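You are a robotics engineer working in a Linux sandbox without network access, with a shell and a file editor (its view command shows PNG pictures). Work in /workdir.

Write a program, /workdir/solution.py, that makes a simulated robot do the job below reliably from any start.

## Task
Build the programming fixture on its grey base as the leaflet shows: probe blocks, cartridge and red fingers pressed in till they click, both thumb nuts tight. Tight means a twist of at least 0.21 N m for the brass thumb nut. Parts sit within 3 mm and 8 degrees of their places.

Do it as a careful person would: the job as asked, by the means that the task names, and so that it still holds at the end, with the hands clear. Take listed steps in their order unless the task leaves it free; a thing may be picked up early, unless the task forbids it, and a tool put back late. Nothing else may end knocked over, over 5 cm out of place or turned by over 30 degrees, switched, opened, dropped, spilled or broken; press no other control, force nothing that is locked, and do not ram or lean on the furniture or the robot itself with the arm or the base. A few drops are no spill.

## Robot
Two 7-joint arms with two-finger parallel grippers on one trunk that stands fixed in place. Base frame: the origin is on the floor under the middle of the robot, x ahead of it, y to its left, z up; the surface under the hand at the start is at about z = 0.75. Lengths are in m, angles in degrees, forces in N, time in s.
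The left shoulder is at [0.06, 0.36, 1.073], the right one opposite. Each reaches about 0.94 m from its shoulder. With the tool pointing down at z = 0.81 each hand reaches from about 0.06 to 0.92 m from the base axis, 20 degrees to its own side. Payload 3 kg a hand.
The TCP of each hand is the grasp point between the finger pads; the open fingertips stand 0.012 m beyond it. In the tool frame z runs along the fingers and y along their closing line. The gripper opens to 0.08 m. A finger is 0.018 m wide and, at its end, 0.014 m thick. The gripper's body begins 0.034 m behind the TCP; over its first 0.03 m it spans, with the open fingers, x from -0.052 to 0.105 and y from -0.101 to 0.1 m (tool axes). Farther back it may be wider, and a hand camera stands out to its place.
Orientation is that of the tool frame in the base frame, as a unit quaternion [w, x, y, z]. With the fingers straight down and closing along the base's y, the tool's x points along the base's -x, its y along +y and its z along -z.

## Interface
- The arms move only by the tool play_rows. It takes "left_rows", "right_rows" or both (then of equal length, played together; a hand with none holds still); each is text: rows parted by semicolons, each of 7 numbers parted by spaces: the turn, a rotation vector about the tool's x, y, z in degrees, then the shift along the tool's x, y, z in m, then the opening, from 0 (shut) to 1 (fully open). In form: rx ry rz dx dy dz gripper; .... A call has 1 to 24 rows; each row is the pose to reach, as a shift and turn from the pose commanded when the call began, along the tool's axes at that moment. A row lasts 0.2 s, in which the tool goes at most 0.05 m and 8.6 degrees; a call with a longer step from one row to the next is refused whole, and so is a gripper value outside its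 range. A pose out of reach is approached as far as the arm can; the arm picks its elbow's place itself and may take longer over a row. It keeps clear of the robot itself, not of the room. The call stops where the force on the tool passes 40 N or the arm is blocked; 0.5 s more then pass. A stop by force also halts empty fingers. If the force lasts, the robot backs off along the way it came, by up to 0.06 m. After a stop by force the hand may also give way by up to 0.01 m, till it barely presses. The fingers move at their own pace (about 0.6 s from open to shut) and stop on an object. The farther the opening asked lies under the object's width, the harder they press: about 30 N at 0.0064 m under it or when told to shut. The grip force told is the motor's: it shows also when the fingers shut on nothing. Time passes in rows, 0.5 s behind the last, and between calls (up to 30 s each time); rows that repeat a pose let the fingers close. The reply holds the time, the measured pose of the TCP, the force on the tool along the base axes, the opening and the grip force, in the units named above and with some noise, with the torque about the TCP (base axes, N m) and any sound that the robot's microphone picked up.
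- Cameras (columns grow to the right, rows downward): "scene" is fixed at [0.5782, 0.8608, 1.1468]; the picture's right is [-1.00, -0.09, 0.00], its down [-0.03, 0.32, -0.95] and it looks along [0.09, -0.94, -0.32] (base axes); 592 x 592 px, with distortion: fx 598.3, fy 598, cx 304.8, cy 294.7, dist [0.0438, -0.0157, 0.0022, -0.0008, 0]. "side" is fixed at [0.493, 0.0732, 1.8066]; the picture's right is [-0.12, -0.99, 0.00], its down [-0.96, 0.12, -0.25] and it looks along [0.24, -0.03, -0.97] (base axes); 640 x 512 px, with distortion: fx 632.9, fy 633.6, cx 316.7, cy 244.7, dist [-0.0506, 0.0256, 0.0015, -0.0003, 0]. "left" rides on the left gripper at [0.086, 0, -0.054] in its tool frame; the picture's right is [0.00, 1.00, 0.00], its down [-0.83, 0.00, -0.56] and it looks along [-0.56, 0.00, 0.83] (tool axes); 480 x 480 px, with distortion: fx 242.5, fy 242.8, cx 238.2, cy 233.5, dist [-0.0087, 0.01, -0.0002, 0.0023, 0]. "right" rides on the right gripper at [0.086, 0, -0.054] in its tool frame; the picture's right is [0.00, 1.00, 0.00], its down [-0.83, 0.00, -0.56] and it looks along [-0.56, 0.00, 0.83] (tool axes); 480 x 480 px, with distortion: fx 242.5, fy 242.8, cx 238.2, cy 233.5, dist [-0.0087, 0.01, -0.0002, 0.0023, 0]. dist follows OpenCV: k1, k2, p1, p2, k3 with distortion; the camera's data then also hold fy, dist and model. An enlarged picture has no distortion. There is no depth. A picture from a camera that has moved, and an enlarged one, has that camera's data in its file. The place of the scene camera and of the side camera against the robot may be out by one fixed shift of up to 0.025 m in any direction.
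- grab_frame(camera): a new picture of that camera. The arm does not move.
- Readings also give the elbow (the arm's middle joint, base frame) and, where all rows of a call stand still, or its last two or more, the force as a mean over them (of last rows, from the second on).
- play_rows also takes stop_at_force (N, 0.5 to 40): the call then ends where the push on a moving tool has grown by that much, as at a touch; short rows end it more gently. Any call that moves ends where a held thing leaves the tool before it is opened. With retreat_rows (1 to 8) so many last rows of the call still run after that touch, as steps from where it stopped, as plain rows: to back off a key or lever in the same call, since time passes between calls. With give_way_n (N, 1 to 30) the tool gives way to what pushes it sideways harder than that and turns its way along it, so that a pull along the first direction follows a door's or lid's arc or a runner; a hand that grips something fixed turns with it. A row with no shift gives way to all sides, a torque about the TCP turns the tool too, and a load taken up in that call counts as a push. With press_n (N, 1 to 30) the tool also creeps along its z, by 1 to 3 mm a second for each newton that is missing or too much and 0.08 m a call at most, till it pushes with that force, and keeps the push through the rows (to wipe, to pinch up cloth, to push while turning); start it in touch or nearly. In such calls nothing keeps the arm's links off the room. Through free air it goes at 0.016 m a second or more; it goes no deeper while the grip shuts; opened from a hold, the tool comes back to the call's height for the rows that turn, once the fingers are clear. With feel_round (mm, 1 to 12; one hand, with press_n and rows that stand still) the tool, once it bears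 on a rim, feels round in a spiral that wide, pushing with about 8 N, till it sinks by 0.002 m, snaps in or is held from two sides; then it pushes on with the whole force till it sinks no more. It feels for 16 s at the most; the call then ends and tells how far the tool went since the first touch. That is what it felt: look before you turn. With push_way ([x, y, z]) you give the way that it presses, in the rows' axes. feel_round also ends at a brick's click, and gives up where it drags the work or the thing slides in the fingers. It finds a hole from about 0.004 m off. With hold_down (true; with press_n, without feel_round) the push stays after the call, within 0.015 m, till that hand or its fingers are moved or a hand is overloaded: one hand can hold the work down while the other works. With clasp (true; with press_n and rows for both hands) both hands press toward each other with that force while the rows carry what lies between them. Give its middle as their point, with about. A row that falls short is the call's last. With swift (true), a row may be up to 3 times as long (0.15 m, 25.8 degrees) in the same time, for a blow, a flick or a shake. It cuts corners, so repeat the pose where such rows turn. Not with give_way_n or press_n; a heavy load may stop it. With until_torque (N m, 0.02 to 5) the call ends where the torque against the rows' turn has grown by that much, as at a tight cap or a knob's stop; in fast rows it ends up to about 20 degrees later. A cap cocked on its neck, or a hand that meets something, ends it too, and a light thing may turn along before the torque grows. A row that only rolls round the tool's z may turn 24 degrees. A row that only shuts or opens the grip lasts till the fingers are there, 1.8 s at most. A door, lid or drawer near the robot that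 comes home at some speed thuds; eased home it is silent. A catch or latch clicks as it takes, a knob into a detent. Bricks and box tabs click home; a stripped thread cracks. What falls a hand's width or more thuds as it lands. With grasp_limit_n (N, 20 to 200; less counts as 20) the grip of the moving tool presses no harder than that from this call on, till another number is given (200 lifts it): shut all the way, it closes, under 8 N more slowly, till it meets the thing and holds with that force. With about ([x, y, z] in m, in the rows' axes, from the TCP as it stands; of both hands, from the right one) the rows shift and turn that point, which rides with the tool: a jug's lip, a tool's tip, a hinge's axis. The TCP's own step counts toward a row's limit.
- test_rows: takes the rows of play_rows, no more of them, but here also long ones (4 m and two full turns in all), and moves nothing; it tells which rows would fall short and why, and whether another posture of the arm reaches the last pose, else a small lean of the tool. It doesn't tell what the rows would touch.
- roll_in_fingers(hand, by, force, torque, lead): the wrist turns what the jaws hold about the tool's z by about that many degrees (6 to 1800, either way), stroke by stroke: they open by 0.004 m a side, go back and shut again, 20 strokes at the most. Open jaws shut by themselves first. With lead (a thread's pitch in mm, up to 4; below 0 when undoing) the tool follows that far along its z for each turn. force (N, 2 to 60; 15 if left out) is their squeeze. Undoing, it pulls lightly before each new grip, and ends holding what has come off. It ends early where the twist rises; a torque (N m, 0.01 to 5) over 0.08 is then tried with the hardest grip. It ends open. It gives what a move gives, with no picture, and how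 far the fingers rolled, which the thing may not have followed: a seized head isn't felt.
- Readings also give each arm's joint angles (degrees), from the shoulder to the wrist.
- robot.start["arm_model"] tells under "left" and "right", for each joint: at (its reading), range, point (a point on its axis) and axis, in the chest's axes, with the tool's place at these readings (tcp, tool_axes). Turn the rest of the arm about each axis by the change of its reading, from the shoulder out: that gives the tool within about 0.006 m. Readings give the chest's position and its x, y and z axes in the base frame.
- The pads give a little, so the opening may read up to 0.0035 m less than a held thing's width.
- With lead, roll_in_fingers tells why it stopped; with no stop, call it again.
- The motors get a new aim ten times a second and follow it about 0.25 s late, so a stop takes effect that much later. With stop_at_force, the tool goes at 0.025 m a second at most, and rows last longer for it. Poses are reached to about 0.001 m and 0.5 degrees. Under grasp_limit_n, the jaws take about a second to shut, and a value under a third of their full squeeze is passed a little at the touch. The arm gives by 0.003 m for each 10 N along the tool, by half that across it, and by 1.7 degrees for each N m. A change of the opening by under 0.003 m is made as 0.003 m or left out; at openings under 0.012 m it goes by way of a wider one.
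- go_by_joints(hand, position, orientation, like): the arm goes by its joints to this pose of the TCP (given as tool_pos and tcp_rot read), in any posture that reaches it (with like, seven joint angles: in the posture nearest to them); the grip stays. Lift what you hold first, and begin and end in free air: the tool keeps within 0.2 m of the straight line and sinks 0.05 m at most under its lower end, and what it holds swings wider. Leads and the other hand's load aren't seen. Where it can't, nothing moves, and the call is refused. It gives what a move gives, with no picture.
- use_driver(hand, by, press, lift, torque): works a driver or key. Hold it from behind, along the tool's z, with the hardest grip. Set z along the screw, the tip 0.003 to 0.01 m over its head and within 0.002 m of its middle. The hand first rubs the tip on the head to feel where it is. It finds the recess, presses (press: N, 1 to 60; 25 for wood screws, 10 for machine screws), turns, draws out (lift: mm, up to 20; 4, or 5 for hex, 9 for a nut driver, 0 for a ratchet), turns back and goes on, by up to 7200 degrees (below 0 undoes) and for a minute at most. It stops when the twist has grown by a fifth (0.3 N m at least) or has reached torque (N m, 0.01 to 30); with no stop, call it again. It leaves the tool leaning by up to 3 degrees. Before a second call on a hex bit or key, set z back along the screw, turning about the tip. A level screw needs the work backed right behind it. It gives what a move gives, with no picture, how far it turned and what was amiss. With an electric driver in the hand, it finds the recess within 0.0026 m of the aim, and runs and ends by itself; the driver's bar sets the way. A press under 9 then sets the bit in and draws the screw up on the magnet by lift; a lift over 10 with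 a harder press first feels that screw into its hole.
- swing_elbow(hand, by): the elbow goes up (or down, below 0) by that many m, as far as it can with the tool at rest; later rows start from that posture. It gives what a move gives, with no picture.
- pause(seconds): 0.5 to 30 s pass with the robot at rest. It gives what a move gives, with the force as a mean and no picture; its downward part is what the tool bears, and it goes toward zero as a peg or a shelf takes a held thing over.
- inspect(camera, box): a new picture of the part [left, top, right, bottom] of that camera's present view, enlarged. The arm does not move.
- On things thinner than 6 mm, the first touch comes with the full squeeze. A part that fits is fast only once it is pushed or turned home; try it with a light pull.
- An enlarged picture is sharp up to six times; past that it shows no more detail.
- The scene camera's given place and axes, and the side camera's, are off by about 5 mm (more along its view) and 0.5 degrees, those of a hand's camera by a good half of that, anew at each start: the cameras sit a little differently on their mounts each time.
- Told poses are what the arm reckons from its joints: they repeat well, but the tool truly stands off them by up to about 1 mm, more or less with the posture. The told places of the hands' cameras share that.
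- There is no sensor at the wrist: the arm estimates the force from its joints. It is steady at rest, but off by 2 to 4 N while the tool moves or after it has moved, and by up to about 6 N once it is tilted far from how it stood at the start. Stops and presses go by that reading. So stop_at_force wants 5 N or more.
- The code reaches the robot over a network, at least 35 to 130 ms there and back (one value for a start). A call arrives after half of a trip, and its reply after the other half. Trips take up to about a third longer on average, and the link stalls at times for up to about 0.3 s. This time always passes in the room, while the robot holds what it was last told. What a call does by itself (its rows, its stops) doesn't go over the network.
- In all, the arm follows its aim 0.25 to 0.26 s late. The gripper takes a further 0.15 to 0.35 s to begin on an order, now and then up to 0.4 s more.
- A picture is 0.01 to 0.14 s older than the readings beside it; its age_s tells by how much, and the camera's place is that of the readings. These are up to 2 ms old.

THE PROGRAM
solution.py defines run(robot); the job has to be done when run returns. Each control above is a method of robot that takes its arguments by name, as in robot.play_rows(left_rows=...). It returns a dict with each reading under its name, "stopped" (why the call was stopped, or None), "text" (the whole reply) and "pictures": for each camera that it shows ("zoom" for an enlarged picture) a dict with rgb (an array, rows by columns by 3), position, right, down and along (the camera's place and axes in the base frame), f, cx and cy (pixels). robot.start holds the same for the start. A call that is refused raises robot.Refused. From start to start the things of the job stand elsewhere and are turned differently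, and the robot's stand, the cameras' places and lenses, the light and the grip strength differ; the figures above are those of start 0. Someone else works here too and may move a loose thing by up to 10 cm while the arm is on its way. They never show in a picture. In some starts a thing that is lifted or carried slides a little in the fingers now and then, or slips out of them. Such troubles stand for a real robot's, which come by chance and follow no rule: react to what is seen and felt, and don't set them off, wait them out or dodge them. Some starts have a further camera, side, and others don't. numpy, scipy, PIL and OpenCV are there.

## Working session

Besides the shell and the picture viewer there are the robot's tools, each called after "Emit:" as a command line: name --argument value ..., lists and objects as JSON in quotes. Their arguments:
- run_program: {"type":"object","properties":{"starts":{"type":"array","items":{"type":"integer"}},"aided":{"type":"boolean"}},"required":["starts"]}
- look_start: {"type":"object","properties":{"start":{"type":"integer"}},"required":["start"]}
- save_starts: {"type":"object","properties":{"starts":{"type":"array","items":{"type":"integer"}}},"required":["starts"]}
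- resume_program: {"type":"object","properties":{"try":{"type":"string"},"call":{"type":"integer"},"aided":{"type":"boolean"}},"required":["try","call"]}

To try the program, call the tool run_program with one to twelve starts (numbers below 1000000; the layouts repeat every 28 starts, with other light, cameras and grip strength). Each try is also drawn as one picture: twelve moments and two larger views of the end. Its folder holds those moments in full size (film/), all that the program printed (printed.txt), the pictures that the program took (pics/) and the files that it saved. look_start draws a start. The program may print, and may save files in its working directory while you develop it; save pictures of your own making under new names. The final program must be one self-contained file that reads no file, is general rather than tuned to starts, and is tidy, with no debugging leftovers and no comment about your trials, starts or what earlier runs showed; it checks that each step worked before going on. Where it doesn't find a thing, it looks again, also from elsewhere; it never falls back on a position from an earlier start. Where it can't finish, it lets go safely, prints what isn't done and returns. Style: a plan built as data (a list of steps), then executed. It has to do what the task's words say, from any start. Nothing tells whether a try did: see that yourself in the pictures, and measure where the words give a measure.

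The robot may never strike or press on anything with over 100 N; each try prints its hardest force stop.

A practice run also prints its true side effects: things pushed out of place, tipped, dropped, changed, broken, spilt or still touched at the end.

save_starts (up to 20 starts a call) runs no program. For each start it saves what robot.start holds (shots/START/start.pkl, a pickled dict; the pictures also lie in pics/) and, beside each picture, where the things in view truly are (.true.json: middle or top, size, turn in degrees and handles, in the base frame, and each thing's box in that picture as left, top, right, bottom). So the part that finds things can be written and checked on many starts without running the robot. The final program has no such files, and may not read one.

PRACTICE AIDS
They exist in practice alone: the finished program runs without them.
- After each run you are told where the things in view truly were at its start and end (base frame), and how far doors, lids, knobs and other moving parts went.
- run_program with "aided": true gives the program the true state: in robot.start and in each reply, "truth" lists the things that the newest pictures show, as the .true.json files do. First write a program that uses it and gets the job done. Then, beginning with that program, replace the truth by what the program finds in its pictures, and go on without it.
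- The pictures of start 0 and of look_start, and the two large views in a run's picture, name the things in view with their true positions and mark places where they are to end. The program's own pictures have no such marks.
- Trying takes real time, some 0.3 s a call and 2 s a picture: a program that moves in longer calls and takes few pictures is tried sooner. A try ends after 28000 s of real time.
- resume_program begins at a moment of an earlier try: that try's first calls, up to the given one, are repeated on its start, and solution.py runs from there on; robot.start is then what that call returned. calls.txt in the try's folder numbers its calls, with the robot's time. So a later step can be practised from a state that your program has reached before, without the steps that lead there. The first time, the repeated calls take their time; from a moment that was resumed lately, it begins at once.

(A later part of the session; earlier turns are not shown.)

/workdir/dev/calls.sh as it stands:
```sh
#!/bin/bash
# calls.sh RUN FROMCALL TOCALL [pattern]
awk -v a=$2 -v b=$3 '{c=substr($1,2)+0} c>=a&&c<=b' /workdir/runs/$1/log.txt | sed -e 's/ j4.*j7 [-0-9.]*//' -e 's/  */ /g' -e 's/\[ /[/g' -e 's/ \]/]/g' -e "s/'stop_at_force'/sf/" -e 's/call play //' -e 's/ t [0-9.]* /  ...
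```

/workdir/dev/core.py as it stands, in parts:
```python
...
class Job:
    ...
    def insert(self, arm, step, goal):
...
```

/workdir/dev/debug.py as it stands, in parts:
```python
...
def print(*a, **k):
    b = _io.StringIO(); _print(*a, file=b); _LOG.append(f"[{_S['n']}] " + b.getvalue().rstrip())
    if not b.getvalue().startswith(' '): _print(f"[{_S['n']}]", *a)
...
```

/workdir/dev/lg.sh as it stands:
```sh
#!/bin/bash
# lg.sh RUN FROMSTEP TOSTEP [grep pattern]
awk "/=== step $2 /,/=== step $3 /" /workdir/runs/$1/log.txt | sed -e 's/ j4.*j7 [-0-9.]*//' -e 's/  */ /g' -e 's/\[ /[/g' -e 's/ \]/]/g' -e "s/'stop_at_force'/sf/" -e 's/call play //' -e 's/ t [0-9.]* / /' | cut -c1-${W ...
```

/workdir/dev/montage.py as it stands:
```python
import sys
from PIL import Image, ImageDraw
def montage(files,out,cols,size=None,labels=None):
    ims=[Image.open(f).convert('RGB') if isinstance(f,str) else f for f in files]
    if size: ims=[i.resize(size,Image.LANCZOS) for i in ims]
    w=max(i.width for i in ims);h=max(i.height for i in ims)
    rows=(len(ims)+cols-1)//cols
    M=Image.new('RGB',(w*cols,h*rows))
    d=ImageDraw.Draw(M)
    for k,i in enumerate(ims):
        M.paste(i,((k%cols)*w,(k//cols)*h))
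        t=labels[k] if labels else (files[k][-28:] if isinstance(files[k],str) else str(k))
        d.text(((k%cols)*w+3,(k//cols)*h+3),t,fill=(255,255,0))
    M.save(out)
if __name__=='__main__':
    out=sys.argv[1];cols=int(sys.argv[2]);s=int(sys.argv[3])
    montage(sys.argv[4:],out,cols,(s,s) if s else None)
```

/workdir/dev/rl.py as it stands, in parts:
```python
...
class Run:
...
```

```bash
cd /workdir && W=170 dev/calls.sh 040_start34 1604 1638; for r in runs/040_start*; do echo $r $(dev/lg.sh ${r#runs/} 10 12 "height" | grep -v "of 33" | awk '{print $3}' | tr '\n' ' '); done
```

```text
[1604] l 1 {sf: 12} [768.6 -41. 875.1] F [0.1, 2.0, 1.9] o 0.0165 35.9
[1605] l 1 {sf: 12} [769.2 -42. 874.9] F [0.2, 1.5, 0.9] o 0.0165 35.9
[1606] l 1 {sf: 12} [768.6 -40.9 875.1] F [0.4, 1.6, 1.3] o 0.0165 36.0
[1607] l 1 {sf: 12} [768.6 -40.9 874.8] F [0.5, 1.6, 1.2] o 0.0165 35.8
[1608] l 1 {sf: 12} [768.6 -40.9 874.9] F [0.5, 1.6, 1.2] o 0.0165 36.0
[1609] l 1 {sf: 12} [769.2 -42.1 875.] F [0.9, 1.8, 1.8] o 0.0165 35.9
[1610] l 1 {sf: 12} [768.6 -41. 875.] F [0.6, 1.3, 1.9] o 0.0165 36.2
[1611] l 15 {sf: 7} [768.7 -41. 857.2] F [-1.1, 1.0, 1.8] o 0.0165 36.0
[1612] fit#1157 check_load black sleeve 1 q=0.98 [769.56 -41.1 845.13] tilt 0.2 d [-0. 0. -0.] [0. -0. -0.] true-err [-0.44 0.9 0.13] tilt 0
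[1612] fit#1158 check_load black sleeve 1 q=0.98 [769.55 -41.09 845.13] tilt 0.2 d [0.02 0.01 -0.] [-0.05 0.02 0.01] true-err [-0.45 0.91 0.13] tilt 0
[1612] height 33.1 of 33.5 nudge [0. 0. 0.] off [-0.06 0.31]
[1613] l 1 {sf: 12} [768.7 -41. 857.4] F [-1.1, 1.0, 1.8] o 0.0165 35.5
[1614] l 1 {sf: 12} [768.7 -41. 857.4] F [-1.1, 1.0, 1.7] o 0.0165 36.2
[1615] l 1 {sf: 12} [769.3 -41.8 858.3] F [-1.2, 1.1, 1.5] o 0.0165 36.2
[1616] l 1 {sf: 12} [769. -41.4 858.1] F [-0.6, 1.5, 1.3] o 0.0165 35.7
[1617] l 1 {sf: 12} [768.6 -41.6 857.8] F [-0.7, 1.5, 1.0] o 0.0165 35.5
[1618] l 1 {sf: 12} [768.6 -41.6 857.9] F [-0.7, 1.4, 1.0] o 0.0165 36.1
[1619] l 1 {sf: 12} [768.6 -41.6 857.9] F [-0.7, 1.5, 1.1] o 0.0165 35.7
[1620] l 20 {sf: 7} [769.2 -40.8 855.5] F [1.3, 1.2, 2.1] o 0.0165 36.0 STOP
[1621] fit#1159 check_load black sleeve 1 q=0.99 [770.05 -40.89 843.43] tilt 0.2 d [0. 0. 0.] [0. 0. -0.] true-err [0.05 0.11 0.43] tilt 0
[1621] fit#1160 check_load black sleeve 1 q=0.99 [770.06 -40.89 843.43] tilt 0.3 d [-0.01 0.01 0.] [-0.08 0.1 0.01] true-err [0.06 0.11 0.43] tilt 0
[1621] height 31.4 of -0.2 nudge [0. 0. 0.] off [0.43 0.54]
[1622] l 1 [768.7 -41. 857.7] F [1.1, 0.8, 1.1] o 0.0165 35.9
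[1623] l 1 {sf: 12} [768.7 -41. 857.5] F [1.0, 0.7, 1.0] o 0.0165 36.2
[1624] l 1 {sf: 12} [768.7 -41. 857.6] F [0.9, 0.8, 1.0] o 0.0165 35.6
[1625] l 1 {sf: 12} [768.7 -41. 857.6] F [1.0, 0.7, 1.1] o 0.0165 36.1
[1626] l 20 {sf: 7} [768.5 -41.2 834.4] F [0.4, 1.7, 0.6] o 0.0165 36.3
[1627] l 9 {sf: 7} [768.5 -41.5 824.4] F [0.6, 2.1, 1.1] o 0.0165 35.9
[1628] fit#1161 check_load black sleeve 1 q=0.99 [769.37 -41.58 812.32] tilt 0.3 d [-0. 0. -0.] [0. 0. 0.] true-err [-0.63 0.42 0.32] tilt 0
[1628] fit#1162 check_load black sleeve 1 q=0.99 [769.33 -41.56 812.33] tilt 0.4 d [0.05 0. -0.01] [-0.02 0.07 0.] true-err [-0.67 0.44 0.33] tilt 0
[1628] height 0.2 of -0.2 nudge [-0.32 0.29 0.] off [-0.31 -0.11]
[1629] l 3 [768.5 -41.5 824.3] F [0.5, 2.0, 1.0] o 0.0235 0.0
[1630] l 5 [768.4 -40.8 869.1] F [0.2, 3.5, -0.4] o 0.0235 0.0
[1632] fit#1163 sits black sleeve 1 q=0.97 [770.18 -41.55 812.08] tilt 0.0 d [-0. -0.07 0.] [-0. -0.01 -0.3] true-err [-0.82 0.45 0.08] tilt 0
[1632] sits 0.97 0.62
[1633] l 1 [768.3 -41.1 873.6] F [0.9, 1.9, -0.2] o 0.08 0.1
[1634] l 9 [770.1 90.1 921.3] F [-0.2, 0.9, 0.9] o 0.08 0.0
[1636] fit#1164 sits locating pin 1 q=0.16 [785.97 65.75 802.06] tilt 0.0 d [-0.43 0.34 -0.02] [-0. 0. -0.] true-err [23.97 7.75 0.06] tilt 99
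[1636] sits 0.16 3.62
[1636] a locating pin has left its hole
[1637] fit#1165 sits locating pin 1 q=0.57 [751.09 14.29 802.09] tilt 0.0 d [0.63 -0.17 0.02] [0. 0. 0.] true-err [0.09 -1.71 -0.91] tilt 11
[1637] sits 0.57 3.63
[1637] a locating pin has left its hole
[1638] fit#1166 sits locating pin 1 q=0.07 [747.63 81.05 802.08] tilt 0.0 d [0.1 -0.02 0.] [-0. -0. -0.] true-err [-14.37 23.05 0.08] tilt 99
[1638] sits 0.07 0.68
[1638] a locating pin has left its hole
[1638] === step 6 locating pin clock 1644.2 real 1334
runs/040_start28 0.0 0.0
runs/040_start29 -0.1 0.4
runs/040_start30 -0.1 -0.1
runs/040_start31 0.4 -0.2
runs/040_start32 -0.1 -0.0
runs/040_start33 0.3 0.0
runs/040_start34 0.0 31.4 0.2
runs/040_start35 -0.1 -0.1
runs/040_start36 31.5 0.2 0.4
runs/040_start37 -0.2 0.2
```

```bash
cd /workdir && cat dev/show.py dev/rl.py; python3 - <<'E'
import sys; sys.path.insert(0,'/workdir/dev')
from rl import *
R=Run('040_start34')
for c in sorted(R.views):
    if 1560<c<1640:
        T=R.views[c]['truth'] or [];T=T['things'] if isinstance(T,dict) else T
        print(c,[(t['name'][-6:],tuple(int(round(x*1e3)) for x in t['centre']),t['tilt']) for t in T if ('pin' in t['name'] or 'nest' in t['name'] or 'black' in t['name']) and -0.1<t['centre'][1]<0.18])
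E
```

```text
"""show.py RUN SIZE item...  (item: fit number, or cN for the picture of call N)"""
import sys; sys.path.insert(0,'/workdir/dev')
from montage import montage
from rl import *
os.path.exists('/workdir/dev/m.png') and os.remove('/workdir/dev/m.png')
R=Run(sys.argv[1]);F=R.fits;ims=[];lab=[];S=int(sys.argv[2])
for a in sys.argv[3:]:
    f=None if a[0]=='c' else F[int(a)];c=int(a[1:]) if f is None else f['call']
    c=min(R.views,key=lambda k:abs(k-c-0.1));im=R.rgb(c)
    if f:
        for u in f['px']: im[int(round(u[1])):int(round(u[1]))+(2 if S<450 else 1),int(round(u[0])):int(round(u[0]))+(2 if S<450 else 1)]=(255,0,255)
    ims.append(Image.fromarray(im));lab.append(a if f is None else f"{a} c{c} {f['who']} {f['name']} {f['q']:.2f}")
montage(ims,'/workdir/dev/m.png',min(len(ims),1600//S),(S,S),lab)
"""Run loader: R=Run('010_start0'); R.picture(call), R.view(call)"""
import sys,pickle,glob,json,os; sys.path.insert(0,'/workdir/dev')
import numpy as np
from PIL import Image
class Run:
    def __init__(s,name):
        s.dir='/workdir/runs/'+name; s.log=pickle.load(open(s.dir+'/log.pkl','rb')); s.fits=s.log['fits']; s.views=s.log['views']
        files=sorted([f for f in glob.glob(s.dir+'/pics/*.png') if not os.path.basename(f).startswith('000_')],key=lambda f:int(os.path.basename(f).split('_')[0]))
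        calls=sorted(s.views)
        if len(files)<len(calls): print('pictures missing',len(files),len(calls)); s.files=dict(zip(calls,files))
        else: s.files=dict(zip(calls,files[len(files)-len(calls):]))
    def rgb(s,c): return np.array(Image.open(s.files[c]).convert('RGB'))
    def picture(s,c):
        p=json.load(open(s.files[c][:-4]+'.json')); p['rgb']=s.rgb(c)
        if 'f' not in p: p['f']=p['fx']
        return p
    def view(s,c):
        import core
        v=s.views[c]
        return core.View(s.picture(c),v['camera'],[(v['tool'],core.fingers_at(v['opening'])+core.HAND[:1],0.4e-3)])
    def full(s,c,name,near=None):
        """view with all other things as blockers"""
        import core
        v=s.view(c);K={k.name:k for k in core.KINDS};T=s.views[c]['things']
        own=[f for n,f in T if n==name];own=min(own,key=lambda f:np.linalg.norm(f[:3,3]-near[:3,3])) if near is not None and own else own[0] if own else near
        v.blockers+=[(f,K[n].shape.bulk,-0.7e-3) for n,f in T if f is not own and np.linalg.norm(f[:3,3]-own[:3,3])<0.16]
        return v
1570 [(' plate', (769, 40, 797), 0), ('sleeve', (770, 122, 812), 1), ('ng pin', (789, 63, 802), 0), ('ng pin', (763, 3, 801), 90), ('ng pin', (749, 81, 802), 0), ('ng pin', (749, 17, 802), 0)]
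1574 [(' plate', (769, 40, 797), 0), ('sleeve', (770, 122, 812), 0), ('ng pin', (789, 63, 802), 0), ('ng pin', (763, 3, 801), 90), ('ng pin', (749, 81, 802), 0), ('ng pin', (749, 17, 802), 0)]
1578 [(' plate', (769, 40, 797), 0), ('sleeve', (770, 122, 812), 0), ('ng pin', (789, 63, 802), 0), ('ng pin', (763, 3, 801), 90), ('ng pin', (749, 81, 802), 0), ('ng pin', (749, 17, 802), 0)]
1579 [(' plate', (769, 40, 797), 0), ('sleeve', (770, 122, 812), 0), ('ng pin', (789, 63, 802), 0), ('ng pin', (763, 3, 801), 90), ('ng pin', (749, 81, 802), 0), ('ng pin', (749, 17, 802), 0)]
1580 [(' plate', (769, 40, 797), 0), ('sleeve', (770, 122, 812), 0), ('ng pin', (789, 63, 802), 0), ('ng pin', (763, 3, 801), 90), ('ng pin', (749, 81, 802), 0), ('ng pin', (749, 17, 802), 0)]
1584 [(' plate', (769, 40, 797), 0), ('sleeve', (770, 122, 812), 0), ('ng pin', (789, 63, 802), 0), ('ng pin', (763, 3, 801), 90), ('ng pin', (749, 81, 802), 0), ('ng pin', (749, 17, 802), 0)]
1587 [(' plate', (769, 40, 797), 0), ('sleeve', (770, 122, 812), 0), ('ng pin', (789, 63, 802), 0), ('ng pin', (763, 3, 801), 90), ('ng pin', (749, 81, 802), 0), ('ng pin', (749, 17, 802), 0)]
1590 [(' plate', (769, 40, 797), 0), ('sleeve', (770, 122, 812), 0), ('ng pin', (789, 63, 802), 0), ('ng pin', (763, 3, 801), 90), ('ng pin', (749, 81, 802), 0), ('ng pin', (749, 17, 802), 0)]
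1594 [(' plate', (769, 40, 797), 0), ('sleeve', (770, 122, 812), 0), ('ng pin', (789, 63, 802), 0), ('ng pin', (763, 3, 801), 90), ('ng pin', (749, 81, 802), 0), ('ng pin', (749, 17, 802), 0)]
1596 [(' plate', (769, 40, 797), 0), ('sleeve', (770, 122, 812), 0), ('ng pin', (789, 63, 802), 0), ('ng pin', (763, 3, 801), 90), ('ng pin', (749, 81, 802), 0), ('ng pin', (749, 17, 802), 0)]
1601 [(' plate', (769, 40, 797), 0), ('sleeve', (770, 122, 812), 0), ('sleeve', (770, -42, 872), 0), ('ng pin', (789, 63, 802), 0), ('ng pin', (763, 3, 801), 90), ('ng pin', (749, 81, 802), 0), ('ng pin', (749, 17, 802), 0)]
1612 [(' plate', (769, 40, 797), 0), ('sleeve', (770, 122, 812), 0), ('sleeve', (770, -42, 845), 0), ('ng pin', (789, 63, 802), 0), ('ng pin', (763, 3, 801), 90), ('ng pin', (749, 81, 802), 0), ('ng pin', (749, 17, 802), 0)]
1621 [(' plate', (769, 40, 797), 0), ('sleeve', (770, 122, 812), 0), ('sleeve', (770, -41, 843), 0), ('ng pin', (789, 63, 802), 0), ('ng pin', (763, 3, 801), 90), ('ng pin', (749, 81, 802), 0), ('ng pin', (749, 17, 802), 0)]
1628 [(' plate', (769, 40, 797), 0), ('sleeve', (770, 122, 812), 0), ('sleeve', (770, -42, 812), 0), ('ng pin', (789, 63, 802), 0), ('ng pin', (763, 3, 801), 90), ('ng pin', (749, 81, 802), 0), ('ng pin', (749, 17, 802), 0)]
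1632 [(' plate', (770, 39, 797), 0), ('sleeve', (770, 122, 812), 0), ('sleeve', (771, -42, 812), 0), ('ng pin', (853, 124, 755), 90), ('ng pin', (764, 3, 801), 90), ('ng pin', (762, 58, 802), 99), ('ng pin', (751, 16, 803), 11)]
1636 [(' plate', (770, 39, 797), 0), ('sleeve', (770, 122, 812), 0), ('sleeve', (771, -42, 812), 0), ('ng pin', (853, 124, 755), 90), ('ng pin', (764, 3, 801), 90), ('ng pin', (762, 58, 802), 99), ('ng pin', (751, 16, 803), 11)]
1637 [(' plate', (770, 39, 797), 0), ('sleeve', (770, 122, 812), 0), ('sleeve', (771, -42, 812), 0), ('ng pin', (853, 124, 755), 90), ('ng pin', (764, 3, 801), 90), ('ng pin', (762, 58, 802), 99), ('ng pin', (751, 16, 803), 11)]
1638 [(' plate', (770, 39, 797), 0), ('sleeve', (770, 122, 812), 0), ('sleeve', (771, -42, 812), 0), ('ng pin', (853, 124, 755), 90), ('ng pin', (764, 3, 801), 90), ('ng pin', (762, 58, 802), 99), ('ng pin', (751, 16, 803), 11)]
```

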